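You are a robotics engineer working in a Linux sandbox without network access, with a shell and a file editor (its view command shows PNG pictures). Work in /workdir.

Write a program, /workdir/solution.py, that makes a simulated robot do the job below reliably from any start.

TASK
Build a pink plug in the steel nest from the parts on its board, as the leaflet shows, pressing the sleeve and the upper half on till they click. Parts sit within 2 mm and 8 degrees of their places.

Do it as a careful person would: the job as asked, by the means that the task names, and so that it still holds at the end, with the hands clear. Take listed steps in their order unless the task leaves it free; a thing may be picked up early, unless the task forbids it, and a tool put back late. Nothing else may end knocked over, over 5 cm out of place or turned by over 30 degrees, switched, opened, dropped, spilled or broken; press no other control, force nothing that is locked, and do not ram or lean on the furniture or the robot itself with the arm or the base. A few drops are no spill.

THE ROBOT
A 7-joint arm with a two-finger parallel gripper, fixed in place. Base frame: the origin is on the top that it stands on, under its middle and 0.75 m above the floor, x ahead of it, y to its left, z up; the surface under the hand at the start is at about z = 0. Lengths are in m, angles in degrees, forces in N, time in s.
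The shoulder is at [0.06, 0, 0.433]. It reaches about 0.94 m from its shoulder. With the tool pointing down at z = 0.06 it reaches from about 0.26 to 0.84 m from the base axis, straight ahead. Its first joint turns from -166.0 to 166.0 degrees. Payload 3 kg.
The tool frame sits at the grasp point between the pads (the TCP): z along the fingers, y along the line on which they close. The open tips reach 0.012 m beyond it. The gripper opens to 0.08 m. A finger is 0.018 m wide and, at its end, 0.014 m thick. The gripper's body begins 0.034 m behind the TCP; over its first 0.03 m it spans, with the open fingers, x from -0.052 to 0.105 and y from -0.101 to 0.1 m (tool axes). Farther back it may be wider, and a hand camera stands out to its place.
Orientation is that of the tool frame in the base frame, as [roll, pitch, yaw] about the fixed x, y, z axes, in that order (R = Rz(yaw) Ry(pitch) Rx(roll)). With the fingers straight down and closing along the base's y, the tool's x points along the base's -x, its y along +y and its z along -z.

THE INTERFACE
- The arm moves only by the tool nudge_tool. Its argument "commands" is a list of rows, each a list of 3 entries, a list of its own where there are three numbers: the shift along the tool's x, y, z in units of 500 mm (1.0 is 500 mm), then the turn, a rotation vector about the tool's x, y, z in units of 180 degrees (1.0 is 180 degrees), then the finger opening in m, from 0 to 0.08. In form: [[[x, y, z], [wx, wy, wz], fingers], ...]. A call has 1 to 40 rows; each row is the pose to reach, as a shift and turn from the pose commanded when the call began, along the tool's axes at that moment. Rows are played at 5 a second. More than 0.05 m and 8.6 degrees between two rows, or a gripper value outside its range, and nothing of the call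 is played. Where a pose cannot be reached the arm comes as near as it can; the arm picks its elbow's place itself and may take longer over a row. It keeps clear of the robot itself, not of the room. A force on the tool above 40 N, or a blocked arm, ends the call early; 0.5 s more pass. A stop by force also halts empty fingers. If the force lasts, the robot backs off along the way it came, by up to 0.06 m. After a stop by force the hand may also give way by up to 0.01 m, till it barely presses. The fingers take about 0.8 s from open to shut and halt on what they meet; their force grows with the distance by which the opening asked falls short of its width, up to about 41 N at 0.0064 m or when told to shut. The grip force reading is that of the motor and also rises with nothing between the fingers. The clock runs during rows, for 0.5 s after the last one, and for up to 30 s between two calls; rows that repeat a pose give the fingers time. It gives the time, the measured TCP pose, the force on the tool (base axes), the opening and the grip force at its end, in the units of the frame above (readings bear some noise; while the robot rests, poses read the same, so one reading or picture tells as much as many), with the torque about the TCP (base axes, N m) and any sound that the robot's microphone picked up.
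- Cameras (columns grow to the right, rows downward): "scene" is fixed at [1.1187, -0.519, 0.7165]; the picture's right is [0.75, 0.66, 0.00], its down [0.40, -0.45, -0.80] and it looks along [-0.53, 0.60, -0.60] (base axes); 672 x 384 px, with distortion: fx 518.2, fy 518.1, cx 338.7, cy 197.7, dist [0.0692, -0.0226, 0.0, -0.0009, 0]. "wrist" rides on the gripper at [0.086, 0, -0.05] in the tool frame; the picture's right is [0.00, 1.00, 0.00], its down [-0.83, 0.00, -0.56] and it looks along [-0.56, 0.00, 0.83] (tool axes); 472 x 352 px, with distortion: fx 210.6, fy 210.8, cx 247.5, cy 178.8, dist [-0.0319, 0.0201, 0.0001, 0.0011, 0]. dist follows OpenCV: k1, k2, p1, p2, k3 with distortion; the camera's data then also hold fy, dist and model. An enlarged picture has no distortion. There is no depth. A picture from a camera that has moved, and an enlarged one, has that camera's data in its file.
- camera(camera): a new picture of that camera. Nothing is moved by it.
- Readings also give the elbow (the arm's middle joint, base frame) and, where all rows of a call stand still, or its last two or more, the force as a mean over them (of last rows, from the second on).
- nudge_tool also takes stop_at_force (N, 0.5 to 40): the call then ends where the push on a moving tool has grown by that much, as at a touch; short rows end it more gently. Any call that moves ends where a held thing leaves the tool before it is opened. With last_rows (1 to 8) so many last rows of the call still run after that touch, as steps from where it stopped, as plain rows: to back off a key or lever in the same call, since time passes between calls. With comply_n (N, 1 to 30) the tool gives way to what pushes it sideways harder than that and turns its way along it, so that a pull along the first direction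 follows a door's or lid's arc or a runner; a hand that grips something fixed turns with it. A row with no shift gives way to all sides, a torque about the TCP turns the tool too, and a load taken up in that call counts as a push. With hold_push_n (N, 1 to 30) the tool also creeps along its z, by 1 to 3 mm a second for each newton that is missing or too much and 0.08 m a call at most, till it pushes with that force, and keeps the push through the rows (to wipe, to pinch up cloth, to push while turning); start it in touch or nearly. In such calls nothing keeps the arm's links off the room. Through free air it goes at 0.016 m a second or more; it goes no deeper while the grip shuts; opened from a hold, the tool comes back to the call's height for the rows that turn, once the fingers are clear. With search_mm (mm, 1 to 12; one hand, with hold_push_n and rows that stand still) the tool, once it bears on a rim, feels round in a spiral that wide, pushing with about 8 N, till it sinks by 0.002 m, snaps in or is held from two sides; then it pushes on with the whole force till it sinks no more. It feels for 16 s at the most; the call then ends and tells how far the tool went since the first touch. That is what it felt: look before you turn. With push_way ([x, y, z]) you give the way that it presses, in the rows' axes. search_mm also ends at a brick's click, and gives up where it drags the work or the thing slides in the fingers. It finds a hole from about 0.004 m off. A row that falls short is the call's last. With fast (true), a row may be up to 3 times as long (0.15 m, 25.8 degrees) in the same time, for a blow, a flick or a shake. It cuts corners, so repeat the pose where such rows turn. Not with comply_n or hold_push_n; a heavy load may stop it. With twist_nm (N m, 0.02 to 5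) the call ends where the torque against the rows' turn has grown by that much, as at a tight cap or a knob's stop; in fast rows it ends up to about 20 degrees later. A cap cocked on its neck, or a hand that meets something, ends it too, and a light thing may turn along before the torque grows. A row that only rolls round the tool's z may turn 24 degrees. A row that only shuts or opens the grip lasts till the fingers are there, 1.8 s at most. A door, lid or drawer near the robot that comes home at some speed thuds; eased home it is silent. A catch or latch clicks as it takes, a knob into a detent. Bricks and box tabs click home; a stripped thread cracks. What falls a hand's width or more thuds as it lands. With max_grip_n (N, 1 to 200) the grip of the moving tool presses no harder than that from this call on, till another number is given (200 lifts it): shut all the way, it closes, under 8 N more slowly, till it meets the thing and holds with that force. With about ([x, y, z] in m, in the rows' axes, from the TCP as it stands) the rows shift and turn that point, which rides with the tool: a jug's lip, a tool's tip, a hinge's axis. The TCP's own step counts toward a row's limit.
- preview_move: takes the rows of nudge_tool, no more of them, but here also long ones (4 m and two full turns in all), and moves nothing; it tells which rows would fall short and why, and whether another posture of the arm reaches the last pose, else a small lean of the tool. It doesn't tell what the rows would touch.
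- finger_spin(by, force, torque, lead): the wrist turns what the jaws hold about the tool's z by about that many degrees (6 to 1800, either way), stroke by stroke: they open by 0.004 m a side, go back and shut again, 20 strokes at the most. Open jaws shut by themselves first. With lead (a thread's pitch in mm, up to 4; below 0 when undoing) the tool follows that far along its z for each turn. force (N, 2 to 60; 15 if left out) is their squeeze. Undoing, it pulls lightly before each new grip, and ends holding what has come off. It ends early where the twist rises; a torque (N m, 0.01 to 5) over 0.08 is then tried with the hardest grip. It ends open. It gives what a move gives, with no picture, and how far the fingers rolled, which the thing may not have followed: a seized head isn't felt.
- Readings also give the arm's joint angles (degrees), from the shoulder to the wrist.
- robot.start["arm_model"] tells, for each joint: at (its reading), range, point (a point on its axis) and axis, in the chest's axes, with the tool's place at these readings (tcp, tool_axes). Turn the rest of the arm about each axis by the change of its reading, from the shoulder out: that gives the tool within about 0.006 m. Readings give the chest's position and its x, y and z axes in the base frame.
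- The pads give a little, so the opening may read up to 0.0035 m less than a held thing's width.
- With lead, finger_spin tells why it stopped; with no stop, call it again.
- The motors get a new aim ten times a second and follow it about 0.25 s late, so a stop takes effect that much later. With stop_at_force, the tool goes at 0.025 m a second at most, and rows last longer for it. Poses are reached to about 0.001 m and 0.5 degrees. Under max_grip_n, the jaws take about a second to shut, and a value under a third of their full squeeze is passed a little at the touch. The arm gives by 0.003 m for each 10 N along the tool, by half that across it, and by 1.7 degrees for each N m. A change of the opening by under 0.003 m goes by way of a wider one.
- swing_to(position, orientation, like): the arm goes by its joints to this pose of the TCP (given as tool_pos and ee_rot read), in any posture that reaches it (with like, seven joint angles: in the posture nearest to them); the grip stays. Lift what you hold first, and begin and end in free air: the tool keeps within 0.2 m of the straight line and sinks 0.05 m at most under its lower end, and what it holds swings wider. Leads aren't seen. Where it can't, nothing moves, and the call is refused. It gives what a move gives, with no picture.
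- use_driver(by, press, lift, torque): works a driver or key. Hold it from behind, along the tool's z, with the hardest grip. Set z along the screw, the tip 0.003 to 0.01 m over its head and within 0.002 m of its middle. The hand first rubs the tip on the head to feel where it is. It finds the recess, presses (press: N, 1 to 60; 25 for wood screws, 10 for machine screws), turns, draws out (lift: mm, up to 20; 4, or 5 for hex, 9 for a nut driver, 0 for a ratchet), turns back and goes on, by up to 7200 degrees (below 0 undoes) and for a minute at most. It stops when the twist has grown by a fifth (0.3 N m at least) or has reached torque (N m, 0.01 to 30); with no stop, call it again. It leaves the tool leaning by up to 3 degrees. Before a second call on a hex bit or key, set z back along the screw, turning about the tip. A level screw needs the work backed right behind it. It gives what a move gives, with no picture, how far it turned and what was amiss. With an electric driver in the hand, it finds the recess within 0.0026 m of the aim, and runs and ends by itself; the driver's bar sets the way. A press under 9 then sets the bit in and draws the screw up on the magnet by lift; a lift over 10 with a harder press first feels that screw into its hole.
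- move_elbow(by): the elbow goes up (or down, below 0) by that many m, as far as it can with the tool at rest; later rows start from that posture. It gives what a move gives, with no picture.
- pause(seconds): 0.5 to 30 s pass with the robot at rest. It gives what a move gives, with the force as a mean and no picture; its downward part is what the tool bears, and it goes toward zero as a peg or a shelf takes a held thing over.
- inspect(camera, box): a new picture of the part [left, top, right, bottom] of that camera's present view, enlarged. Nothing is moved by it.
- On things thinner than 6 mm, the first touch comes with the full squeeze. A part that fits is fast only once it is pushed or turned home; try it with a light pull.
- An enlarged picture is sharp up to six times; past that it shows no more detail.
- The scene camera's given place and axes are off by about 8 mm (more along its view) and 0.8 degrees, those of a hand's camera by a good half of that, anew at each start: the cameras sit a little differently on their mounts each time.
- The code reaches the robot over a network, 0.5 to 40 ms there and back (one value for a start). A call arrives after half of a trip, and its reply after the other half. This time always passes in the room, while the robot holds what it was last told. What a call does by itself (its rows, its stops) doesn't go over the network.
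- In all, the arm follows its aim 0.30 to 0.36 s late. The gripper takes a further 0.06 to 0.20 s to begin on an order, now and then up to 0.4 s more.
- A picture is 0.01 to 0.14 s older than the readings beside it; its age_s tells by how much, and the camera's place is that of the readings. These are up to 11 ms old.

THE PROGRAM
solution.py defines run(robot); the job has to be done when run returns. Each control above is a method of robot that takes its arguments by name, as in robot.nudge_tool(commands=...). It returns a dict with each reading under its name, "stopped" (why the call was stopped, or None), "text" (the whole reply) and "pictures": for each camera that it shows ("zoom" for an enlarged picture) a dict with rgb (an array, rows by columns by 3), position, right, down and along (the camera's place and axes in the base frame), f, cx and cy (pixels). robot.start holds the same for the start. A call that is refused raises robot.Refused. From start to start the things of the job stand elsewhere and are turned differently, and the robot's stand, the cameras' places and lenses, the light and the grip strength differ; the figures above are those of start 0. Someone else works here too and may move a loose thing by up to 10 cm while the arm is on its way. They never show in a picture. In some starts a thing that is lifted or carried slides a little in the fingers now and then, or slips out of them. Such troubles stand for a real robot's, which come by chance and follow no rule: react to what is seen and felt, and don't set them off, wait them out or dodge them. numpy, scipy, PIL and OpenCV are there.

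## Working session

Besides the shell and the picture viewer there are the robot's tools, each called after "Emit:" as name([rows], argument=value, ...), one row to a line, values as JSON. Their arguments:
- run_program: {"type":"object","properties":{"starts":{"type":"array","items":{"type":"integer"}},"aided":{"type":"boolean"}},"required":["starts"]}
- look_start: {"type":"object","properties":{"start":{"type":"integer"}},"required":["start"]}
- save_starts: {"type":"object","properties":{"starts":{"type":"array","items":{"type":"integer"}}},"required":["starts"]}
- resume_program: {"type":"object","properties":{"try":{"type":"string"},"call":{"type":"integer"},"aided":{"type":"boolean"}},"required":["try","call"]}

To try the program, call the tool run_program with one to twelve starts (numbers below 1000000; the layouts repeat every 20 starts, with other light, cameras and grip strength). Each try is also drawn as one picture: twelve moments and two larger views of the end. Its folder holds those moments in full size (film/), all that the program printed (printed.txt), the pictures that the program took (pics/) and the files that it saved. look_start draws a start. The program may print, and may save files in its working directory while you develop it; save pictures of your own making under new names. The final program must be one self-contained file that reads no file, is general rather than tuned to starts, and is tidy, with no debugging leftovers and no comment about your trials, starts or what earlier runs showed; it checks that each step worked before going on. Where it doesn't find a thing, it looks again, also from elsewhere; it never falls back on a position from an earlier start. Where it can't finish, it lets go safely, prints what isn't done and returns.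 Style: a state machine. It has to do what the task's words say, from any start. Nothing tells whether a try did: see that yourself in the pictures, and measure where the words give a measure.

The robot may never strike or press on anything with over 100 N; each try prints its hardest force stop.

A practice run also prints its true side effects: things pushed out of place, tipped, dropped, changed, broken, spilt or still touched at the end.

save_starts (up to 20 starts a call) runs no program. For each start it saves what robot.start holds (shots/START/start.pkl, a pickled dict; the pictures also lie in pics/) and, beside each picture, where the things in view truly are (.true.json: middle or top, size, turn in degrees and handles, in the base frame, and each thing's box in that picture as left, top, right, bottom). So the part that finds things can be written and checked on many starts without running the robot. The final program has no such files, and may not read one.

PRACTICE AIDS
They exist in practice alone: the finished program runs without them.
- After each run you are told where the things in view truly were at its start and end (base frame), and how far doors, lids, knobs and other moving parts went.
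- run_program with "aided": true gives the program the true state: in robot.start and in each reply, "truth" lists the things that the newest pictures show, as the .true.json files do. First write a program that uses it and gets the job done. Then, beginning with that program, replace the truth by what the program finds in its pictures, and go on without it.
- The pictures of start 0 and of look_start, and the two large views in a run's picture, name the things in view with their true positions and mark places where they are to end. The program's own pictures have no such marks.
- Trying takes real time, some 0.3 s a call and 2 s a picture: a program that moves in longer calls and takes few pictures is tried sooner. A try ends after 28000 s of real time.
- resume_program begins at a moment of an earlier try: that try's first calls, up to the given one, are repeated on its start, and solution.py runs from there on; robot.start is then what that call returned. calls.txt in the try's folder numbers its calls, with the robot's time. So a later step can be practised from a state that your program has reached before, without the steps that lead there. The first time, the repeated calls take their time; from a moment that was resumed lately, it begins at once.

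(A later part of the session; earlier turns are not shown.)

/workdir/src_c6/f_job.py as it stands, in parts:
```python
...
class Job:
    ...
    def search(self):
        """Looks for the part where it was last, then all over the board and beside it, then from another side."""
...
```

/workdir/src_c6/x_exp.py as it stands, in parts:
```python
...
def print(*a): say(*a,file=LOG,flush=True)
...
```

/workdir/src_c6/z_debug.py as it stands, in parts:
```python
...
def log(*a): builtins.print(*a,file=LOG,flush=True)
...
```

```bash
cd /workdir && cat src/f_job.py
```

```text
# ---------------------------------------------------------------- the job, as a state machine

LOWER_SEAT = flat(0, -1.52, NEST_FLOOR)
LOOKOUT = pose((440, 0, 380), (0, 25, 0)) @ FLIP     # from here the hand camera overlooks the table
TRAVEL = 42.0       # the hand and its load travel at least this high over the board
GLIMPSED = 0.45     # the share of its edges that a partly covered or shaded thing must show
LEVEL, LOOSE = (2, 2, 0.5, 0.2, 0.2, 3), (1, 1, 1, 2, 2, 2)     # slacks of guesses
STILL, FLUSH, ROCKING = (1, 1, 0.3, 0.3, 0.3, 2), (1, 1, 0, 0, 0, 2), (1, 1, 0.3, 0.5, 3, 2)
TILES = [np.array(tile) for tile in product((0, -120, 120, -230), (0, -130, 130))]
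MAX_TROUBLES, MAX_GRASPS = 10, 12      # for each part


class Job:
    """Each state is a method that returns the name of the next state."""

    def __init__(self, robot):
        self.robot, self.arm = robot, Arm(robot)
        self.parts = kit()
        self.lower = self.part = self.parts[0]
        self.nest = self.seat_seen = None
        self.surveyed = False

    # ------------------------------------------------------------ what is known

    def things(self):
        """The shapes on the table, but for the part in work, with their poses."""
        return [(BOARD, self.nest), (NEST, self.nest)] + [(p.shape, p.T) for p in self.parts if p is not self.part]

    def relief(self, margin):
        return Relief(self.nest, self.things(), margin)

    def seat(self):
        return (self.nest @ LOWER_SEAT if self.part is self.lower else self.lower.T) @ self.part.seat

    def near_seat(self, distance, angle):
        return alike(self.seat(), self.part.T, distance, angle)

    def turn_to(self, part):
        """Makes this the part in work. Each part keeps what was last heard of it."""
        self.part.clicked = self.arm.clicked
        self.part, self.arm.clicked = part, part.clicked

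    def base(self):
        """The shape that the part is lined up with, and its pose."""
        return (NEST, self.nest) if self.part.shape in (LOWER, UPPER) else (LOWER, self.lower.T)

    def hiders(self, view, shape, T):
        """What may stand between the camera and a shape with this pose."""
        near = [(other, P) for other, P in self.things()
                if other is BOARD or (other is not shape or shape is PIN) and np.linalg.norm((P - T)[:2, 3]) < 75]
        if self.part.held is not None:
            near.append((self.part.shape, view.tool(self.arm.M) @ self.part.held))
        return near + self.arm.fingers(view)

    # ------------------------------------------------------------ seeing

    def see(self, view, shape, T, slack, reach=0.0, more_hiders=()):
        """The pose of a thing that lies within reach of T, and its support."""
        M = self.arm.M
        sighting = Sighting(view, shape, Guess(T, slack), hiders=self.hiders(view, shape, T) + list(more_hiders))
        if reach:
            trials = [turned(T, (0, 0, yaw), shape.middle) for yaw in range(-9, 10, 3)]
            best, = best_of(slide(sighting, M, trials, pose(move(T, shape.middle)), reach, 0.4))
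            sighting.guess = Guess(best, slack)
        fit([sighting], Guess(M))
        return sighting.guess.T, sighting.support(M)

    def see_nest(self, T):
        """The pose of the nest, if it lies near T and either way round, and its support."""
        arm = self.arm
        trials = [T @ flat(yaw=yaw + half) for yaw in range(-10, 11, 2) for half in (0, 180)]
        T, = best_of(slide(Sighting(arm.look(T[:3, 3], 110), NEST, None), arm.M, trials, T @ flat(z=14), 50, 1.0))
        sighting = Sighting(arm.look(T[:3, 3], 80), NEST, Guess(T, (5, 5, 3, 0.2, 0.2, 3)))
        fit([sighting], Guess(arm.M), (2, 1, 0.5))
        return sighting.guess.T, sighting.support(arm.M)

    def see_part(self, radius, reach):
        """Measures anew where the part lies, and tells whether it is there."""
        part = self.part
        view = self.arm.look(move(part.T, part.shape.middle), radius)
        T, support = self.see(view, part.shape, part.T, LEVEL if part.at_home else LOOSE, reach)
        if support > SEEN:
            part.T = T
        return support > SEEN

    def see_held(self, view):
        """Measures anew how the part sits in the fingers, in which it may have slid."""
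        arm, part = self.arm, self.part
        self.check_grip()
        hiders = arm.fingers(view) + [(NEST, self.nest)]
        sightings = [Sighting(view, part.shape, Guess(part.held, (0.7, 0.7, 0.7, 2, 2, 2)), True, hiders)]
        middle = move(part.held, part.shape.middle)
        trials = [turned(part.held, (0, lean, 0), part.shape.middle) for lean in range(-24, 25, 6)]
        for T in best_of(slide(sightings[0], arm.M, trials, facing_camera(middle), 7, 0.3), 2):
            sightings.append(Sighting(view, part.shape, Guess(T, (3, 3, 3, 5, 5, 5)), True, hiders))
        for sighting in sightings:
            fit([sighting], Guess(arm.M))
        supports = [s.support(arm.M) + 0.05 * (s is sightings[0]) for s in sightings]
        if max(supports) < SEEN:
            raise Trouble("it is not seen between the fingers")
        part.held = part.righted(sightings[np.argmax(supports)].guess.T, (0, 0, -1))

    def holds(self):
        return self.part.held is not None and abs(self.arm.gap - self.part.hold.width) < 3

    def check_grip(self):
        if not self.holds():
            raise Trouble("the fingers do not hold it")

    def sits(self):
        """Looks whether the part is on its seat, in doubt from two more sides."""
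        part, seat = self.part, self.seat()
        shape, place = self.base()
        for side in (0, -40, 40):
            if side:
                self.look_from(seat[:3, 3], (0, side, 55))
            view = self.arm.look(move(seat, part.shape.middle), 32)
            expected = self.see(view, shape, place, STILL, 3, [(part.shape, seat)])[0] @ inv(place) @ seat
            T, support = self.see(view, part.shape, expected, ROCKING, 2)
            part.T = seat @ inv(expected) @ T
            if support > SEEN and self.near_seat(*part.play):
                return True
        return False

    def follow_lower(self):
        """Measures anew where the lower half lies in the nest, which leaves it some play."""
        view = self.arm.look(self.lower.T[:3, 3], 40)
        nest, nest_support = self.see(view, NEST, self.nest, STILL, 3)
        T, support = self.see(view, LOWER, nest @ LOWER_SEAT, FLUSH, 2)
        if min(nest_support, support) > SEEN:
            shift = self.nest @ inv(nest) @ T @ inv(self.lower.T)
            for part in self.parts:
                part.T = shift @ part.T if part.seated else part.T

    def spots(self, tile, known):
        """Where on this tile of the table something like the part shows, known things aside; the likeliest first."""
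        arm, shape = self.arm, self.part.shape
        view = arm.look(tile[:3, 3], 100)
        if shape in (LOWER, UPPER):
            trials = lying(shape, self.part.rests, tile[:3, 3])
            found = slide(Sighting(view, shape, None), arm.M, trials, tile, 75, 0.9)
            found = [(score, pose(move(T, shape.middle))) for score, T in found if score > 0.2]
        else:
            found = yellow_spots(view, arm.M, tile, 80)
        eye = view.camera(arm.M)[:3, 3]
        for other, P in known:
            found = [(score, T) for score, T in found
                     if not other.hides(move(inv(P), eye), move(inv(P), [1.1 * T[:3, 3] - 0.1 * eye]), 2).any()]
        return [T[:3, 3] for T in best_of(found, 3, 12, 180)]

    # ------------------------------------------------------------ moving

    def over(self, tool):
        """The pose straight above, at the height for travel."""
        points = hand_points(self.arm.opening)
        if self.part.held is not None:
            points = np.vstack([points, move(self.part.held, self.part.shape.corners)])
        return raised(tool, max(0.0, TRAVEL - move(inv(self.nest) @ tool, points)[:, 2].min()))

    def way_over(self, tool):
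        """The waypoints to the place over the pose. The hand turns only where it is well clear of the leaflet."""
        way = [self.over(self.arm.aim), self.over(tool)]
        if angle_of(inv(way[0]) @ way[1]) > 15:
            way[1:1] = [pose(self.nest[:3, 0] * min(0, TURN_END - (inv(self.nest) @ T)[0, 3])) @ T for T in way]
        return way

    def gets_to(self, tool, *onward, spare=1):
        """Tells whether the arm gets down to the pose, with some reach to spare, and on from there."""
        harder = [strained(T, spare) for T in (self.over(tool), raised(tool, -3))]
        return self.arm.reaches(*self.way_over(tool), *harder, tool, *onward)

    def rise(self):
        arm = self.arm
        arm.go(raised(arm.aim, 8), step=4)
        arm.go(self.over(arm.aim))

    def look_from(self, spot, offset):
        """Takes the hand to this offset from the spot, or as near to there as it can and may go."""
        x, y = move(inv(self.nest), spot)[:2] + offset[:2]
        for shift in range(0, 200, 30):
            tool = self.nest @ flat(min(x + shift, 115), np.clip(y, -90, 90), offset[2]) @ FLIP
            if self.gets_to(tool, spare=2):
                return self.arm.go(*self.way_over(tool))

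    def let_go(self):
        self.part.T = self.arm.T @ self.part.held
        self.arm.grip(self.part.hold.width + 6)
        self.part.held = None
        self.rise()

    def press(self, limit):
        """Presses down in steps, till it clicks or the force has reached the limit."""
        arm, clicked = self.arm, self.arm.clicked
        for _ in range(int(limit / 2.5) + 3):
            if arm.clicked > clicked or arm.force[2] > limit:
                break
            arm.play([raised(arm.aim, -1)] * 3, give=30)

    def choose_grasp(self):
        """The best grasp within reach. One that has failed counts as worse."""
        part, seat = self.part, self.seat()
        found = grasps(part, part.T, seat, self.relief(1.0), self.relief(0.5))
        found.sort(key=lambda grasp: grasp.cost + 10 * sum(alike(grasp.tool, T, 10, 6) for T in part.misses))
        for spare in (1, 0):
            out_of_reach = []
            for grasp in found:
                if not any(alike(grasp.tool, T, 30, 6) for T in out_of_reach):
                    last = seat @ inv(part.T) @ grasp.tool
                    onward = [self.over(grasp.tool), self.over(last), last] if grasp.direct else []
                    if self.gets_to(grasp.tool, *onward, spare=spare):
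                        return grasp
                    out_of_reach.append(grasp.tool)
        raise Trouble("the hand cannot get at it")

    def fits_in(self):
        """Tells whether the part can go on its seat as it is held."""
        part, seat = self.part, self.seat()
        tool = seat @ inv(part.held)
        return insertable(part.held, part.hold, seat, self.relief(0.5)) and self.arm.reaches(*self.way_over(tool), tool)

    def is_in(self):
        """Tells whether the held part has clicked, or is deep enough to be let go."""
        self.check_grip()
        return self.arm.clicked or (self.arm.T @ self.part.held - self.seat_seen)[2, 3] < self.part.hold.leeway + 1

    def onward(self):
        """The state to go on with. A part in the fingers gets a second try and a new grip by turns."""
        if self.part.held is None:
            return "approach"
        return "carry" if self.part.troubles % 2 else "set_down"

    # ------------------------------------------------------------ states

    def survey(self):
        """Looks for the board from high up, in one direction after the other, and for the nest on it."""
        arm = self.arm
        arm.go(raised(arm.aim, max(0, 305 - arm.aim[2, 3])), give=0)
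        ahead = np.clip(np.degrees(np.arctan2(arm.aim[1, 3], arm.aim[0, 3])), -55, 55)
        for bearing in (ahead, 0, 55, -55):
            arm.go(flat(yaw=bearing) @ LOOKOUT, give=0)
            view = View(self.robot.camera(camera="wrist")["pictures"]["wrist"])
            for board in best_of(board_candidates(view), 3, 60, 180):
                board, support = self.see_nest(board)
                above = board @ flat(0, 0, 296, 180 * (not -90 < heading(board @ FLIP) < 90)) @ FLIP
                if support > GLIMPSED and arm.reaches(above):
                    arm.go(above, give=0)
                    nest, support = self.see_nest(board)
                    if support > SEEN:
                        self.place_nest(nest)
                        return "calibrate"
        raise Trouble("the nest is not seen")

    def place_nest(self, T):
        old, self.nest = self.nest, T
        for part in self.parts:
            part.T = T @ (part.home if old is None else inv(old) @ part.T)

    def calibrate(self):
        """Finds out how the hand camera sits, from its pictures of the fingers and of the nest from three sides."""
        arm = self.arm
        nest, sightings = Guess(self.nest, (5, 5, 3, 0.2, 0.2, 3)), []
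        if self.part.held is None:
            arm.opening = 30.0
        for yaw in (0, -90, 90):
            tool = nest.T @ flat(0, 0, 80, yaw) @ flat(20) @ FLIP
            if yaw and not arm.reaches(tool):
                continue
            arm.go(tool, give=GIVE * bool(yaw))
            if not sightings:
                pair = Shape([move(F, piece) for F in finger_poses(arm.gap) for piece in FINGER.pieces])
                sightings.append(Sighting(arm.look(arm.T[:3, 3], 28), pair, Guess(np.eye(4)), True))
                shift, = best_of(slide(sightings[0], arm.M, [np.eye(4)], facing_camera(pair.middle), 14, 0.3))
                arm.mount.T = inv(MOUNT) @ inv(shift) @ MOUNT @ arm.M
                fit(sightings, arm.mount, (1.2, 0.8, 0.5, 0.3, 0.15))
            view = arm.look(move(nest.T, (0, 0, 25)), 40)
            rough = Sighting(view, NEST, None, hiders=arm.fingers(view))
            trials = [nest.T @ flat(yaw=turn) for turn in (-1.5, 0, 1.5)]
            T, = best_of(slide(rough, arm.M, trials, nest.T @ flat(z=25), 12, 0.5))
            rough.guess = Guess(T, (2, 2, 2, 0.3, 0.3, 1))
            fit([rough], Guess(arm.M), (1, 0.5, 0.3))
            camera = view.given @ arm.M
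            view.jitter.T = inv(camera) @ nest.T @ inv(rough.guess.T) @ camera
            sightings.append(Sighting(view, NEST, nest, hiders=rough.hiders))
            nest.prior = nest.T.copy()
            fit(sightings, arm.mount, (0.5, 0.3, 0.15), jitter=True)
        if min(s.support(arm.M) for s in sightings[1:]) < GLIMPSED:
            raise Trouble("the nest is not where it was seen")
        self.place_nest(nest.T)
        self.surveyed = True
        return self.onward()

    def approach(self):
        """Goes over the part and looks whether it is there."""
        if not self.part.at_home:
            return "search"
        grasp = self.choose_grasp()
        self.arm.opening = grasp.opening
        self.arm.go(*self.way_over(grasp.tool))
        return "grasp" if self.see_part(32, 8) else "search"

    def search(self):
        """Looks for the part where it was last, then all over the board and beside it, then from another side."""
        arm, part = self.arm, self.part
        arm.opening = 80.0
        last = move(inv(self.nest) @ part.T, part.shape.middle)[:2]
        self.look_from(self.nest[:3, 3], (60, 0, 150))
        self.surveyed = self.see(arm.look(self.nest[:3, 3], 70), NEST, self.nest, LEVEL, 3)[1] > GLIMPSED
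        if not self.surveyed:
            raise Trouble("the nest is not where it was seen")
        at_home = [(TAG, self.nest)] + [(p.shape, p.T) for p in self.parts if p.at_home and p is not part]
        best, tried = Match(0, None, 0), []
        for offset, known in (((30, 0, 190), at_home), ((110, 70, 190), [])):
            for x, y in [last] + sorted(TILES, key=lambda tile: np.linalg.norm(tile - last)):
                tile = self.nest @ flat(x, y, 6)
                self.look_from(tile[:3, 3], offset)
                for spot in self.spots(tile, known):
                    if best.support < SURE and all(np.linalg.norm(spot - other) > 10 for other in tried):
                        tried.append(spot)
                        best = max(best, self.examine(spot), key=score_of)
                if best.support > SURE:
                    break
            if best.support > 0.5:
                part.T, part.at_home = part.righted(best.T, (0, 0, 1)), False
                if self.near_seat(3.5, 15) and not part.pushed:
                    return "push_home"
                return "review" if np.linalg.norm((part.T - self.nest)[:2, 3]) > 45 else "grasp"
        raise Trouble("it is not found")

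    def examine(self, spot):
        """Fits the part to pictures of the spot from three sides."""
        arm, part, views = self.arm, self.part, []
        for offset in ((80, 0, 80), (10, -60, 80), (10, 60, 80)):
            self.look_from(spot, offset)
            views.append(arm.look(spot, 40))
        return identify(views, arm.M, part.shape, part.rests, spot, self.things())

    def review(self):
        """Looks whether the parts put in before are still in place, and goes back to the first that is not."""
        last = self.part
        for part in self.parts[:self.parts.index(last)]:
            self.turn_to(part)
            self.look_from(self.seat()[:3, 3], (0, 0, 45))
            part.seated = self.sits()
            if not part.seated:
                raise Trouble("it is no longer in its place")
        self.turn_to(last)
        return "grasp"

    def grasp(self):
        arm, part = self.arm, self.part
        part.grasps += 1
        if part.grasps > MAX_GRASPS:
            return "give_up"
        grasp = self.choose_grasp()
        held = inv(grasp.tool) @ part.T
        part.misses += (grasp.tool,)
        arm.opening = grasp.opening
        arm.go(*self.way_over(grasp.tool))
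        arm.go(raised(grasp.tool, 10), step=10)
        if not self.see_part(26, 3) and part.at_home:
            raise Trouble("it is no longer there")
        tool = part.T @ inv(held)
        arm.go(raised(tool, 9), step=4)
        arm.feel(tool, 1.0, 3)
        if (arm.T - tool)[2, 3] > 2.5:
            raise Trouble("a finger met something")
        if grasp.direct:
            arm.settle(tool, (0.7, 0.7, 0.35))
        arm.grip(0, max_grip_n=part.grip)
        part.held, part.hold = inv(arm.T) @ part.T, grasp.hold
        part.held[1, 3] -= move(part.held, grasp.hold.centre)[1]
        part.at_home = part.pushed = False
        self.check_grip()
        part.misses = ()
        arm.clicked &= part.clicks and self.near_seat(5, 25)
        if arm.clicked:
            self.let_go()
            return "check"
        self.rise()
        return "carry"

    def carry(self):
        """Takes the part over its seat, if it is held so that it can go in."""
        arm, part, seat = self.arm, self.part, self.seat()
        self.see_held(arm.look(move(arm.T @ part.held, part.shape.middle), 26))
        if not self.fits_in():
            return "set_down"
        arm.go(*self.way_over(seat @ inv(part.held)))
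        self.check_grip()
        shape, place = self.base()
        view = arm.look(move(place, (0, 0, shape.corners[:, 2].max())), 40)
        found, support = self.see(view, shape, place, LEVEL, 5)
        if support < GLIMPSED:
            self.surveyed = self.see(view, NEST, self.nest, LEVEL, 5)[1] > GLIMPSED
            raise Trouble("its seat is not seen")
        self.seat_seen = found @ inv(place) @ seat
        return "align"

    def set_down(self):
        """Lays the part on its stand or on the board, so that it can be taken anew."""
        arm, part = self.arm, self.part
        wide, tight, seat = self.relief(1.0), self.relief(0.5), self.seat()
        stands = [other.home for other in self.parts if other.shape is part.shape and not other.at_home]
        verdicts = {}
        for _, tool, P in places(part, stands, self.relief(2.5))[:400]:
            if P.tobytes() not in verdicts:
                direct = [g.tool for g in grasps(part, P, seat, wide, tight) if g.direct and g.cost < 5]
                verdicts[P.tobytes()] = any(self.gets_to(T) for T in direct[:2])
            if verdicts[P.tobytes()] and self.gets_to(tool):
                arm.go(*self.way_over(tool))
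                self.check_grip()
                arm.go(raised(tool, 8), step=10)
                arm.feel(raised(tool, -0.7), 0.6, 3)
                self.let_go()
                return "search"
        raise Trouble("there is no place to lay it")

    def align(self):
        """Lines the part up over its seat, by pictures that show both."""
        arm, part = self.arm, self.part
        shape, place = self.base()
        seat_on_base, planned = inv(place) @ self.seat(), part.held
        arm.go(raised(self.seat_seen, part.lift) @ inv(part.held), step=6)
        for _ in range(5):
            view = arm.look(move(arm.T @ part.held, part.shape.middle) - (0, 0, part.lift / 2), 26 + part.lift / 3)
            self.see_held(view)
            if angle_of(inv(planned) @ part.held) > 3 and not self.fits_in():
                return "set_down"
            found, support = self.see(view, shape, self.seat_seen @ inv(seat_on_base), (1, 1, 0.2, 0, 0, 1))
            if support < GLIMPSED:
                raise Trouble("its seat is not seen")
            self.seat_seen = found @ seat_on_base
            step = inv(view.tool(arm.M)) @ raised(self.seat_seen, part.lift) @ inv(part.held)
            if (np.abs(step[:3, 3]) < part.slack).all() and angle_of(step) < 0.8:
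                break
            arm.settle(arm.T @ step, part.slack)
        return "insert"

    def insert(self):
        arm, part = self.arm, self.part
        arm.feel(raised(arm.aim, -part.lift - 1.5), 0.6, 3)
        self.check_grip()
        if not arm.clicked:
            self.press(1.5)
        if not self.is_in() and part.shape in (LOWER, UPPER):
            arm.feel_round()
        if not self.is_in():
            raise Trouble("it does not go in")
        self.let_go()
        return "push_home" if part.shape is UPPER or (part.clicks and not arm.clicked) else "check"

    def push_home(self):
        """Presses on the part with the shut fingers."""
        arm, part = self.arm, self.part
        x, y, _ = move(part.T, part.shape.middle)
        tool = flat(x, y, move(part.T, part.shape.corners)[:, 2].max() + TIP, yaw_of(arm.aim @ FLIP)) @ FLIP
        arm.grip(0)
        arm.go(*self.way_over(tool))
        arm.go(raised(tool, 4), step=10)
        arm.feel(raised(tool, -2), 0.6, 3)
        self.press(min(10, part.force) if arm.clicked else part.force)
        part.pushed = True
        self.rise()
        arm.grip(36)
        return "check"

    def check(self):
        """Makes sure that the part sits in its place, and goes on to the next."""
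        part = self.part
        part.seated = self.sits() and (self.arm.clicked or not part.clicks)
        if not part.seated:
            raise Trouble("it does not sit in its place")
        self.turn_to(next((other for other in self.parts if not other.seated), part))
        if self.part.seated:
            return "leave"
        self.follow_lower()
        return "approach"

    def recover(self):
        """Rises clear after a step that failed, and goes on from what the fingers hold."""
        arm, part = self.arm, self.part
        part.troubles += 1
        if part.troubles > MAX_TROUBLES:
            return "give_up"
        if self.nest is None:
            return "survey"
        if part.held is not None and not self.holds():
            part.T, part.held = pose(((part.T + arm.T) / 2)[:3, 3]), None
            arm.opening = min(80.0, arm.gap + 6)
        self.rise()
        return self.onward() if self.surveyed else "survey"

    def give_up(self):
        """Tells what is not done, and lays down what the fingers hold."""
        arm = self.arm
        print("Not in place:", ", ".join(part.name for part in self.parts if not part.seated))
        if self.holds():
            free = (tool for _, tool, _ in places(self.part, [], self.relief(1.0))[:200:10] if self.gets_to(tool))
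            arm.go(*self.way_over(next(free, arm.aim)))
            arm.feel(raised(arm.aim, -TRAVEL - BOARD_THICK - 2), 1.5, 3)
            self.let_go()
        return "leave"

    def leave(self):
        self.arm.go(raised(self.arm.aim, 80), give=0)
        return None


def run(robot):
    job = Job(robot)
    state = "survey"
    while state:
        try:
            state = getattr(job, state)()
        except (Trouble, robot.Refused) as trouble:
            print(f"{job.part.name}, {state}: {trouble}")
            state = None if state in ("give_up", "leave") else "recover"
```

```bash
cd /workdir && cat src/z_debug.py src/x_slip.py src/x_probe.py summ.py && cat t22.py && cat t23.py
```

```text
# ---- development harness (not part of the final program)
import pickle, builtins, time, traceback
LOG=open('log.txt','w')
def log(*a): builtins.print(*a,file=LOG,flush=True)
def print(*a): log('!!',*a); builtins.print(*a)
np.set_printoptions(suppress=True,linewidth=200)
def show(T): return np.round(np.r_[T[:3,3],rotvec_of(T)],2)
NAMES=('lower plug half','terminal pin','cord sleeve','upper plug half','steel plug nest','plug work board')
NAME={id(LOWER):'low',id(UPPER):'up',id(PIN):'pin',id(SLEEVE):'slv',id(NEST):'nest'}
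class Spy:
    def __init__(s,r): s.r=r; s.start=r.start; s.Refused=r.Refused; s.n=0; s.known={}; s.t=0; s.last=r.start
    def __getattr__(s,name):
        def f(**k):
            rep=getattr(s.r,name)(**k); s.n+=1; s.t=rep.get('t',s.t); s.truth=rep.get('truth',getattr(s,'truth',None))
            if name=='nudge_tool':
                s.last=rep
                if rep.get('stopped') or rep.get('heard') or np.linalg.norm(rep['ft_force'])>2.6:
                    log('      call',s.n,s.t,'F',rep.get('mean force',rep['ft_force']),'z',rep['tool_pos'][2],'gap',rep['finger_gap'],rep.get('heard'),(rep.get('stopped') or '')[:60])
                for a,b in rep.items():
                    if 'out of reach' in a: log('      SHORT call',s.n,str(b)[:120],rep['tool_pos'],rep['joint angles'])
            if name=='preview_move' and rep.get('would fall short'): log('      preview',str(rep['would fall short'])[:110])
            return rep
        return f
N=[0]
def overlay(name,s,mount,scale=1.5):
    v=s.view
    im=cv2.resize((v.rgb[:,:,::-1]*255).astype(np.uint8),None,fx=scale,fy=scale,interpolation=cv2.INTER_CUBIC)
    s.select(mount)
    if len(s.point)>=5:
        uv=v.pixels(move(s.frame(mount)@s.guess.T,s.point)); off,w,_,_=s.measure(mount,0.15)
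        for p,k in zip(uv,w): cv2.circle(im,tuple(((p+0.5)*scale*16-8).astype(int)),14,(0,255,0) if k>0.15 else (255,0,0),-1,cv2.LINE_AA,4)
    N[0]+=1; cv2.putText(im,f'{N[0]} {name}',(5,25),0,0.8,(0,0,255),2); cv2.imwrite(f'o{N[0]:03d}_{name}.jpg',im); return N[0]
JOB=[None]
def wrap(cls,name,after=None,before=None):
    f=getattr(cls,name)
    def g(s,*a,**k):
        if before: before(s,*a,**k)
        r=f(s,*a,**k)
        if after: after(s,r,*a,**k)
        return r
    setattr(cls,name,g)
def after_see(j,r,view,shape,T,*a,**k):
    n=overlay(NAME[id(shape)],Sighting(view,shape,Guess(r[0]),hiders=j.hiders(view,shape,T)),j.arm.M)
    log('    see',n,NAME[id(shape)],show(inv(j.nest)@r[0]),round(r[1],2))
def after_held(j,r,view):
    s=Sighting(view,j.part.shape,Guess(j.part.held),True,j.arm.fingers(view)); n=overlay('held',s,j.arm.M)
    log('    held',n,show(inv(j._h)@j.part.held),round(s.support(j.arm.M),2),'bite',round(bite_of(j.part.held,j.part.hold),2),'gap',round(j.arm.gap,1),
        'vs seat',show(inv(j.seat_seen)@view.tool(j.arm.M)@j.part.held) if j.state=='align' else '')
wrap(Job,'see',after_see)
wrap(Job,'see_nest',lambda j,r,T:log('    nest?',show(T),show(r[0]),round(r[1],2)))
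wrap(Job,'see_held',after_held,lambda j,v:setattr(j,'_h',j.part.held.copy()))
wrap(Job,'choose_grasp',lambda j,g:log('    grasp',round(g.cost,1),'axis',np.round(g.hold.axis,1),g.hold.width,'direct',g.direct,'open',g.opening,show(inv(j.nest)@g.tool@FLIP)))
wrap(Job,'let_go',None,lambda j:log('    let go at',show(inv(j.nest)@j.arm.T@j.part.held),'vs seat',None if j.seat_seen is None else show(inv(j.seat_seen)@j.arm.T@j.part.held),j.arm.force,j.arm.clicked))
wrap(Arm,'settle',lambda a,r,T,sl:log('    settle',a.robot.n-a._n,(inv(T)@a.T)[:3,3].round(2)),lambda a,*x:setattr(a,'_n',a.robot.n))
wrap(Job,'calibrate',lambda j,r:log('    mount',show(j.arm.M),'nest',show(j.nest)))
def after_examine(j,r,spot):
    log('    examine',move(inv(j.nest),spot).round(),'->',show(inv(j.nest)@r.T),'tilt',round(tilt_of(r.T@inv(j.part.home))),round(r.score),round(r.support,2))
wrap(Job,'examine',after_examine)
def before_state(name):
    def f(j):
        j.state=name; JOB[0]=j
        log(f'{name} [{j.part.name}] call {j.robot.n} t {j.robot.t} cpu {time.process_time():.0f}')
    return f
for _n in 'survey calibrate approach search review grasp carry set_down align insert push_home check recover give_up leave'.split():
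    wrap(Job,_n,None,before_state(_n))
_run=run
EXTRA=[]
def run(robot):
    _run(Spy(robot))
    for f in EXTRA: f(JOB[0])
wrap(Arm,'feel_round',lambda a,r:log('    searched',show(inv(JOB[0].seat_seen)@a.T@JOB[0].part.held),a.force,a.clicked,a.robot.last['stopped']),lambda a:log('    before',show(inv(JOB[0].seat_seen)@a.T@JOB[0].part.held),a.force))
wrap(Job,'follow_lower',lambda j,r:log('    follow',show(inv(j.nest)@j.lower.T)))
RNG=[None]; DONE=set(); P_DROP=0.6; LEANS=[0,0,25,40]
_carry=Job.carry
def carry(j):
    a,part=j.arm,j.part
    if RNG[0] is None: RNG[0]=np.random.default_rng(int(j.robot.start['pictures']['scene']['rgb'].sum())%100000)
    rng=RNG[0]
    if part.name not in DONE:
        DONE.add(part.name)
        if rng.random()<P_DROP:
            tool=j.over(j.seat()@inv(part.held)); start=a.aim
            s=rng.uniform(0,0.3) if rng.random()<0.4 else rng.uniform(0.3,1.0)
            lean=rng.choice(LEANS) if part.shape is PIN else 0
            T=j.over(pose((tool-start)[:3,3]*s*(1,1,0)+np.r_[rng.normal(0,5,2),0])@start@pose(rotvec=(0,lean,0)))
            if not j.relief(1).allows(T) or not a.reaches(T): T=start
            a.go(T); a.grip(part.hold.width+10); a.go(raised(a.aim,10)); a.grip(0)
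            log('DROP',part.name,round(s,2),lean,(inv(j.nest)@a.T)[:3,3].round())
    return _carry(j)
Job.carry=carry
import os, json
_insert=Job.insert
def which(j):
    v=int(j.robot.start['pictures']['scene']['rgb'].astype(np.int64).sum()); return TABLE[min(TABLE,key=lambda t:abs(t-v))]
def probe(j,D,top,low,force):
    a,part=j.arm,j.part
    P=j.seat_seen
    N=flat(*P[:3,3],yaw_of(j.nest))
    tool=N@D@inv(N)@P@inv(part.held)
    a.go(raised(a.aim,top-(a.T@part.held-P)[2,3]),step=3)
    a.settle(raised(tool,top),(0.25,0.25,0.7))
    a.feel(raised(a.aim,low-top),0.6,force)
    if not a.clicked and part.shape is SLEEVE: j.press(1.5)
    return show(inv(N)@a.T@part.held@inv(P)@N)
def insert(j):
    a,part=j.arm,j.part; k=which(j)
    if part.shape is SLEEVE and not j.part.troubles:
        axis,top=[(0,2.0),(0,-2.0),(1,1.8),(1,-2.1),(4,14),(4,-14),(5,10),(3,8)][k]
        for s in np.linspace(1,0,8):
            v=np.zeros(6); v[axis]=top*s
            r=probe(j,pose(v[:3],v[3:]),4,-1.2,3)
            log('PROBE sleeve',k,v.round(1),r,a.force,a.clicked)
            if a.clicked: break
        j.let_go(); return 'check'
    if part.shape is UPPER and not j.part.troubles:
        rows=[]
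        for dy in (1.6,0.8,0,-0.8,-1.6):
            row=[]
            for dx in (-1.6,-0.8,0,0.8,1.6):
                r=probe(j,pose((dx,dy,0)),7,1.8,2); row.append('(%4.1f %4.1f) %3.1f'%tuple(r[:3]))
                if a.clicked: break
            log('PROBE upper',k,part.hold.width,' | '.join(row),a.clicked)
            if a.clicked: break
        if not a.clicked:
            a.go(raised(a.aim,5),step=3); part.troubles=2; return 'carry'
    return _insert(j)
Job.insert=insert
_cg=Job.choose_grasp
def cg(j):
    if j.part.shape is UPPER and which(j)%2: j.part.holds=UPPER_HOLDS[1:]
    return _cg(j)
Job.choose_grasp=cg
TABLE={91459863: 0, 91565792: 1, 89360993: 2, 94022618: 3, 83024358: 4, 105279917: 5, 91786233: 6, 87003245: 7}
import sys,re,glob
for d in sorted(glob.glob(f'runs/{sys.argv[1]}_start*'),key=lambda d:int(d.split('start')[1])):
    L=open(d+'/log.txt').read().split('\n')
    slides=[]
    for l in L:
        m=re.match(r'\s+held \d+ \[([^\]]*)\]',l)
        if m:
            v=[float(x) for x in m[1].split()]
            if max(map(abs,v[:3]))>1.5 or max(map(abs,v[3:]))>4: slides.append([round(x) for x in v])
    sup={}
    for l in L:
        m=re.match(r'\s+(see \d+ (\w+) \[[^\]]*\]|held \d+ \[[^\]]*\]) ([\d.]+)',l)
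        if m: k=m[2] or 'held'; sup[k]=min(sup.get(k,1),float(m[3]))
    st=[l.split()[0] for l in L if re.match(r'[a-z_]+ \[',l)]
    print(d.split('start')[1],'|',[l for l in L if re.match(r'[a-z_]+ \[',l)][-1],'| short',sum('SHORT' in l for l in L),'snap',sum(' snap' in l for l in L),'pop',sum(' pop' in l for l in L),'search',st.count('search'),'set_down',st.count('set_down'),sup,'slides',slides)
import glob,re,json,sys
from multiprocessing import Pool
for f in 'a_geom b_models c_fit'.split(): exec(open(f'src/{f}.py').read())
cv2.setNumThreads(1)
np.set_printoptions(suppress=True,linewidth=200)
def show(T): return np.round(np.r_[T[:3,3],rotvec_of(T)],2)
def load(p):
    d=json.load(open(p[:-4]+'.json')); d['rgb']=cv2.imread(p)[:,:,::-1]; return View(d)
def vecs(l): return [np.array([float(x) for x in m.split()]) for m in re.findall(r'\[([-\d. ]*)\]',l)]
def fingers(view,M,gap=30): return [(FINGER, view.tool(M) @ F) for F in finger_poses(gap)]
def case(d):
    L=open(d+'/log.txt').read().split('\n')
    i=[k for k,l in enumerate(L) if l.startswith('calibrate')][0]
    v=vecs(L[i-1])[1]; T=pose(v[:3],v[3:])
    c0=int(L[i].split()[4]); c1=int(next(l for l in L[i+1:] if re.match(r'[a-z]+ \[',l)).split()[4])
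    calls=[l.split() for l in open(d+'/calls.txt')]
    ins=[int(c[0]) for c in calls if c[-1]=='inspect']
    pics=sorted(glob.glob(d+'/pics/*_zoom.png'))
    return T,[load(p) for n,p in zip(ins,pics) if c0<n<=c1]
def calibrate(d):
    T,views=case(d)
    mount=Guess(np.eye(4),(5,5,8,0.6,0.6,0.6))
    nest=Guess(T,(5,5,8,0.2,0.2,3))
    pair = Shape([move(F, piece) for F in finger_poses(30) for piece in FINGER.pieces])
    sightings=[Sighting(views[0],pair,Guess(np.eye(4)),True)]
    plane=facing_camera(pair.middle)
    shift, = best_of(slide(sightings[0], mount.T, [pose(d*plane[:3,2]) for d in range(-18,19,3)], plane, 14, 0.3))
    mount.T = inv(MOUNT) @ inv(shift) @ MOUNT @ mount.T
    fit(sightings, mount, (1.2, 0.8, 0.5, 0.3, 0.15))
    first=show(mount.T); out=[]
    for view in views[1:]:
        rough = Sighting(view, NEST, None, hiders=fingers(view,mount.T))
        trials = [nest.T @ flat(0,0,z,turn) for turn in (-1.5, 0, 1.5) for z in ZS(len(sightings))]
        R=[]
        T, = best_of(slide(rough, mount.T, trials, nest.T @ flat(z=25), 16, 0.5))
        sight=unit(move(T,(0,0,25))-view.camera(mount.T)[:3,3])
        for dd in (-4,-2,0,2,4):
            r=Sighting(view,NEST,Guess(pose(dd*sight)@T,(4, 4, 4, 0.3, 0.3, 1)),hiders=rough.hiders)
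            fit([r], Guess(mount.T), (0.5, 0.3,0.15)); R.append(r)
        rough=max(R,key=lambda r:r.support(mount.T))
        if len(sightings)==1: out+=[round(r.guess.T[2,3],1) for r in R]
        if len(sightings)==1: nest.T=rough.guess.T
        camera = view.given @ mount.T
        view.jitter.T = inv(camera) @ nest.T @ inv(rough.guess.T) @ camera
        sightings.append(Sighting(view, NEST, nest, hiders=rough.hiders))
        nest.prior = flat(*nest.T[:3,3],yaw_of(nest.T))
        fit(sightings, mount, (0.5, 0.3, 0.15), jitter=True)
        out.append(round(nest.T[2,3],1))
    for k in range(1):
        fit(sightings, mount, (0.5, 0.3, 0.15), jitter=True); out.append(round(nest.T[2,3],1))
    return f'{d[5:]:13}{show(mount.T)} {show(nest.T)} {np.array(out)} {np.round([s.support(mount.T) for s in sightings],2)}'
def ZS(n): return range(-18,19,3) if n==1 else [0]
if __name__=='__main__':
    D=sorted(glob.glob('runs/033_start*')+glob.glob('runs/039_start[67]*')+glob.glob('runs/041_start*'))
    with Pool(2) as p:
        for r in p.map(calibrate,D): print(r)
exec(open('tid.py').read().split("if __name__")[0])
from multiprocessing import Pool
def one(name):
    views,M,part,spot,things,nest,c=case(name); t=time.process_time()
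    known=[(TAG,nest)]+[(s,T) for s,T in things if s in (PIN,SLEEVE)]
    if part.shape in (PIN,SLEEVE):
        core=yellow_core(views,M,known,spot+(0,0,0 if 'poses' in c else 12))
        pivot=np.array((0,-10.3,4.5)) if part.shape is PIN else np.zeros(3)
        rests=part.rests if part.shape is PIN else [pose(rotvec=(p,0,0))@r for p in (0,40,-40,90,-90) for r in rolled(0,45)]
        if part.shape is PIN: rests=rests+[pose(rotvec=(30,0,0))@r for r in rolled(0,90,-90,180)]
        m=identify(views,M,part.shape,rests,pivot,core,5,things)
    else:
        core=spot; pivot=part.shape.middle; m=identify(views,M,part.shape,part.rests,pivot,spot,20,things)
    print(name,c['part'][:6],'core',move(inv(nest),core).round(1),'d',np.linalg.norm(move(m.T,pivot)-core).round(1),show(inv(nest)@m.T),round(m.score),round(m.support,2),'was',c['sup'],round(time.process_time()-t,1),flush=True)
    return draw(views,M,part.shape,m.T,things,name+' %.2f'%m.support)
if __name__=='__main__':
    with Pool(2) as p: out=p.map(one,sys.argv[1:],1)
    cv2.imwrite('/tmp/m.png',np.vstack(out[:4]))
```

```bash
cd /workdir && for d in runs/033_start* runs/041_start*; do echo "$d $(grep -m1 'grasp.*axis' $d/log.txt | sed 's/.*open//' | tr -s ' ') :: $(grep 'follow' $d/log.txt | sed 's/follow//; s/\[ */[/' | awk '{gsub(/[][]/,""); printf "(%s %s) ", $1,$2}')"; done; python3 - <<'E'
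import re,glob,numpy as np,collections
H=collections.defaultdict(list)
for d in glob.glob('/workdir/runs/03[3-9]_start*')+glob.glob('/workdir/runs/041_start*'):
    st=None
    for l in open(d+'/log.txt'):
        m=re.match(r'([a-z_]+) \[(.*?)\]',l)
        if m: st=m[1],m[2]
        m=re.search(r'let go at .* vs seat \[([^\]]*)\].*(True|False)',l)
        if m and st[0]=='insert': H[st[1],m[2]].append([float(x) for x in m[1].split()])
for k,v in H.items():
    v=np.array(v); print(k,len(v),'z',np.percentile(v[:,2],[0,10,50,90,100]).round(1),'x',v[:,0].mean().round(2),'y',v[:,1].mean().round(2))
E
```

```text
runs/033_start112  52.7 [-115. -26.4 27.21 0. -0. 180. ] :: 
runs/033_start123  37.3 [-115. -22.4 23.76 0. -0. 90. ] :: (-0.08 -1.48) (-0.18 -1.99) (0.08 -2.2) (0.14 -1.53) 
runs/033_start132  52.7 [-112.66 -26.4 27. -0. 10.16 0. ] :: (0.05 -1.51) (-0.09 -1.32) (-0.07 -2.11) (0.12 -1.38) 
runs/033_start48  37.3 [-115. -22.4 23.76 0. -0. 90. ] :: (0.31 -1.69) (0.51 -2.05) (0.62 -2.13) (0.61 -1.77) 
runs/033_start51  52.7 [-112.7 -26.4 27.01 -15.67 -0. -179.32] :: (-0.82 -1.47) (0.19 -1.46) (0.34 -1.43) (0.45 -1.12) 
runs/033_start52  52.7 [-115. -26.4 27.21 -0. 0. -180. ] :: (-1.12 -1.21) (-0.15 -1.61) (0.21 -1.32) (0.43 -1.16) 
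runs/033_start68  37.3 [-115. -22.4 23.76 0. -0. 90. ] :: (0.18 -1.09) (0.54 -2.09) (0.57 -2.15) (0.67 -1.67) 
runs/033_start87  37.3 [-115. -22.4 23.76 0. -0. 90. ] :: (0.29 -2.26) (0.17 -1.36) (0.44 -1.41) (0.41 -1.07) 
runs/041_start40  37.3 [-115. -22.4 23.76 0. -0. 90. ] :: (-0.14 -0.78) (0.45 -1.26) (0.54 -1.48) (0.61 -1.83) 
runs/041_start41  37.3 [-115. -22.4 23.76 0. -0. 90. ] :: (-0.32 -2.14) 
runs/041_start44  37.3 [-115. -22.4 23.76 0. -0. 90. ] :: (0.19 -1.73) (0.38 -0.84) (0.56 -1.91) (0.72 -1.33) 
runs/041_start45  37.3 [-115. -22.4 23.76 -0. -0. -90. ] :: (0.18 -1.5) (0.35 -1.35) (0.54 -1.5) (0.65 -1.79) 
runs/041_start46  37.3 [-115. -22.4 23.76 0. -0. 90. ] :: (0.08 -2.18) (0.55 -2.17) (0.71 -2.11) (0.32 -1.81) 
runs/041_start47  37.3 [-115. -22.4 23.76 -0. -0. -90. ] :: (-0.18 -2.23) (0.11 -2.13) (0.2 -2.19) (0.37 -1.24) 
runs/041_start48  37.3 [-115. -22.4 23.76 0. -0. 90. ] :: (0.11 -1.6) (0.18 -1.87) (0.33 -2.14) 
runs/041_start49  37.3 [-115. -22.4 23.76 0. -0. 90. ] :: (0.37 -1.24) (0.35 -1.36) (0.64 -2.07) (0.5 -1.14) 
('lower half', 'False') 23 z [ 0.   0.2  0.5 10.2 11.2] x 0.08 y 0.09
('first pin', 'False') 21 z [0.  0.7 1.1 1.8 1.8] x 0.33 y -0.02
('second pin', 'False') 21 z [-0.   0.6  1.5  2.6  2.9] x 0.18 y 0.02
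('sleeve', 'True') 13 z [-0.   0.   0.4  0.8  1. ] x 0.06 y -0.16
('upper half', 'True') 6 z [-1.2 -1.2 -0.9 -0.3 -0.2] x 0.17 y -0.3
('upper half', 'False') 10 z [-3.4 -3.1 -1.7 -1.2 -1. ] x 0.07 y -0.17
('sleeve', 'False') 2 z [0.5 0.6 1.  1.5 1.6] x -0.03 y -0.3
```

```bash
cd /workdir && for s in 033_start48 033_start68 033_start87 033_start123; do echo == $s; grep -A14 'insert \[upper' runs/$s/log.txt | cut -c1-190 | head -16; done; grep -n "RIM" src_c4/b_models.py | head -3; ls runs | sed 's/_.*//' | uniq -c | tail -12
```

```text
== 033_start48
insert [upper half] call 175 t 204.1 cpu 13
      call 176 207.5 F [-0.9, -0.4, -1.4] z 0.0544 gap 0.0273 None stopped in row 15: the force on the tool changed by as much 
    let go at [  0.54  -2.44  38.83  -0.34 179.97   0.16] vs seat [-0.01 -0.25 -1.2  -0.11 -0.06 -0.15] [-0.74  0.35  2.65] False
push_home [upper half] call 181 t 213.9 cpu 13
      call 185 221.7 F [-0.3, -0.2, 0.0] z 0.06 gap 0.0 snap stopped in row 12: the force on the tool changed by as much 
      call 187 224.2 F [-0.5, -0.37, 3.09] z 0.0594 gap 0.0 None 
      call 188 225.5 F [-1.66, -0.42, 5.68] z 0.0593 gap 0.0 None 
      call 189 226.7 F [-0.7, 0.27, 7.9] z 0.0593 gap 0.0 None 
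      call 190 228.0 F [-2.94, -0.78, 11.25] z 0.0592 gap 0.0 None 
check [upper half] call 193 t 232.3 cpu 13
    see 61 nest [ 0.44 -0.27  0.14 -0.03  0.03 -0.  ] 0.94
    see 62 up [   0.55   -2.52   38.17    0.06 -179.98   -0.95] 0.77
leave [upper half] call 194 t 232.3 cpu 14
== 033_start68
insert [upper half] call 198 t 240.8 cpu 14
      call 199 243.1 F [0.4, 0.0, 0.7] z 0.0574 gap 0.0272 None stopped in row 9: the force on the tool changed by as much a
      call 200 244.3 F [-0.2, 0.14, 2.58] z 0.0573 gap 0.0272 None 
    before [-1.32 -0.23 -4.32 -0.01 -0.03 -0.22] [-0.2   0.14  2.58]
      call 201 248.4 F [-0.8, -0.3, 2.9] z 0.0573 gap 0.0272 None 
    wiggle [-1.52 -0.13 -4.32 -0.01 -0.03 -0.22] [-0.8 -0.3  2.9] False 
    before [-1.52 -0.13 -4.32 -0.01 -0.03 -0.22] [-0.8 -0.3  2.9]
      call 202 252.4 F [-0.4, 0.0, 3.4] z 0.0573 gap 0.0272 None 
    wiggle [-1.73 -0.03 -4.32 -0.01 -0.03 -0.32] [-0.4  0.   3.4] False 
    before [-1.73 -0.03 -4.32 -0.01 -0.03 -0.32] [-0.4  0.   3.4]
      call 203 256.5 F [-1.5, 0.5, 2.8] z 0.0573 gap 0.0272 None 
    wiggle [-1.83 -0.22 -4.31 -0.11 -0.03 -0.32] [-1.5  0.5  2.8] False 
!! upper half, insert: it does not go in
recover [upper half] call 203 t 256.5 cpu 14
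carry [upper half] call 205 t 259.4 cpu 14
--
== 033_start87
insert [upper half] call 176 t 208.4 cpu 13
      call 177 210.6 F [-0.2, 0.5, 0.4] z 0.0571 gap 0.027 None stopped in row 8: the force on the tool changed by as much a
    before [-1.55  0.37 -4.78  0.4  -0.2   0.11] [-0.42 -0.21  2.87]
    wiggle [-1.85  0.28 -4.87  0.3  -0.2   0.01] [0.1 0.3 1.1] False 
    before [-1.85  0.28 -4.87  0.3  -0.2   0.01] [0.1 0.3 1.1]
      call 180 219.9 F [0.4, 0.2, 3.1] z 0.057 gap 0.027 None 
    wiggle [-1.66  0.27 -4.78  0.4  -0.3   0.01] [0.4 0.2 3.1] False 
    before [-1.66  0.27 -4.78  0.4  -0.3   0.01] [0.4 0.2 3.1]
      call 181 223.9 F [1.1, 0.1, 3.1] z 0.0569 gap 0.027 None 
    wiggle [-1.57  0.07 -4.68  0.4  -0.3   0.01] [1.1 0.1 3.1] False 
!! upper half, insert: it does not go in
recover [upper half] call 181 t 223.9 cpu 13
carry [upper half] call 183 t 226.8 cpu 13
    held 65 [ 0.01 -0.01 -0.02  0.16  0.02  0.02] 0.8 bite 2.59 gap 27.0 vs seat 
    see 66 nest [ 0.25 -0.1  -0.28  0.03  0.05 -0.03] 0.9
--
== 033_start123
insert [upper half] call 147 t 176.5 cpu 12
      call 148 178.8 F [1.4, 0.3, 0.2] z 0.057 gap 0.0273 None stopped in row 9: the force on the tool changed by as much a
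      call 149 180.1 F [-0.32, 0.37, 2.59] z 0.0569 gap 0.0273 None 
    before [ 0.4   0.03 -4.81  0.28  0.05 -0.04] [-0.32  0.37  2.59]
      call 150 184.2 F [0.3, 0.7, 2.9] z 0.0569 gap 0.0273 None 
    wiggle [ 0.33  0.1  -4.81  0.28  0.05 -0.04] [0.3 0.7 2.9] False 
    before [ 0.33  0.1  -4.81  0.28  0.05 -0.04] [0.3 0.7 2.9]
      call 151 188.3 F [-0.8, -0.4, 3.3] z 0.0568 gap 0.0273 None 
    wiggle [-0.03  0.03 -4.71  0.28  0.05 -0.04] [-0.8 -0.4  3.3] False 
    before [-0.03  0.03 -4.71  0.28  0.05 -0.04] [-0.8 -0.4  3.3]
    wiggle [ 0.54 -0.39 -1.5   0.18  0.05 -0.04] [ 0.1 -0.1  1.7] False 
    let go at [  -0.53   -1.97   39.21   -0.16 -179.95    0.3 ] vs seat [ 0.54 -0.39 -1.5   0.18  0.05 -0.04] [ 0.1 -0.1  1.7] False
push_home [upper half] call 155 t 196.6 cpu 12
      call 159 204.7 F [-0.19, 0.4, 2.58] z 0.0594 gap 0.0001 snap stopped in row 12: the force on the tool changed by as much 
      call 160 206.0 F [-0.04, -0.29, 1.98] z 0.0593 gap 0.0001 None 
4:RIM = 7.92          # height of a plug half
18:    walls = [prism([*outer[s], *inner[s]], 0.85, RIM) for s in spans]
19:    walls += [prism([(7.26, 21.35), (7.26, 20.12), outer[0], inner[0]], 0.85, RIM),
      6 025
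     12 026
      1 032
      8 033
      1 034
      1 035
      1 036
      1 037
      3 038
      8 039
      1 040
      8 041
```

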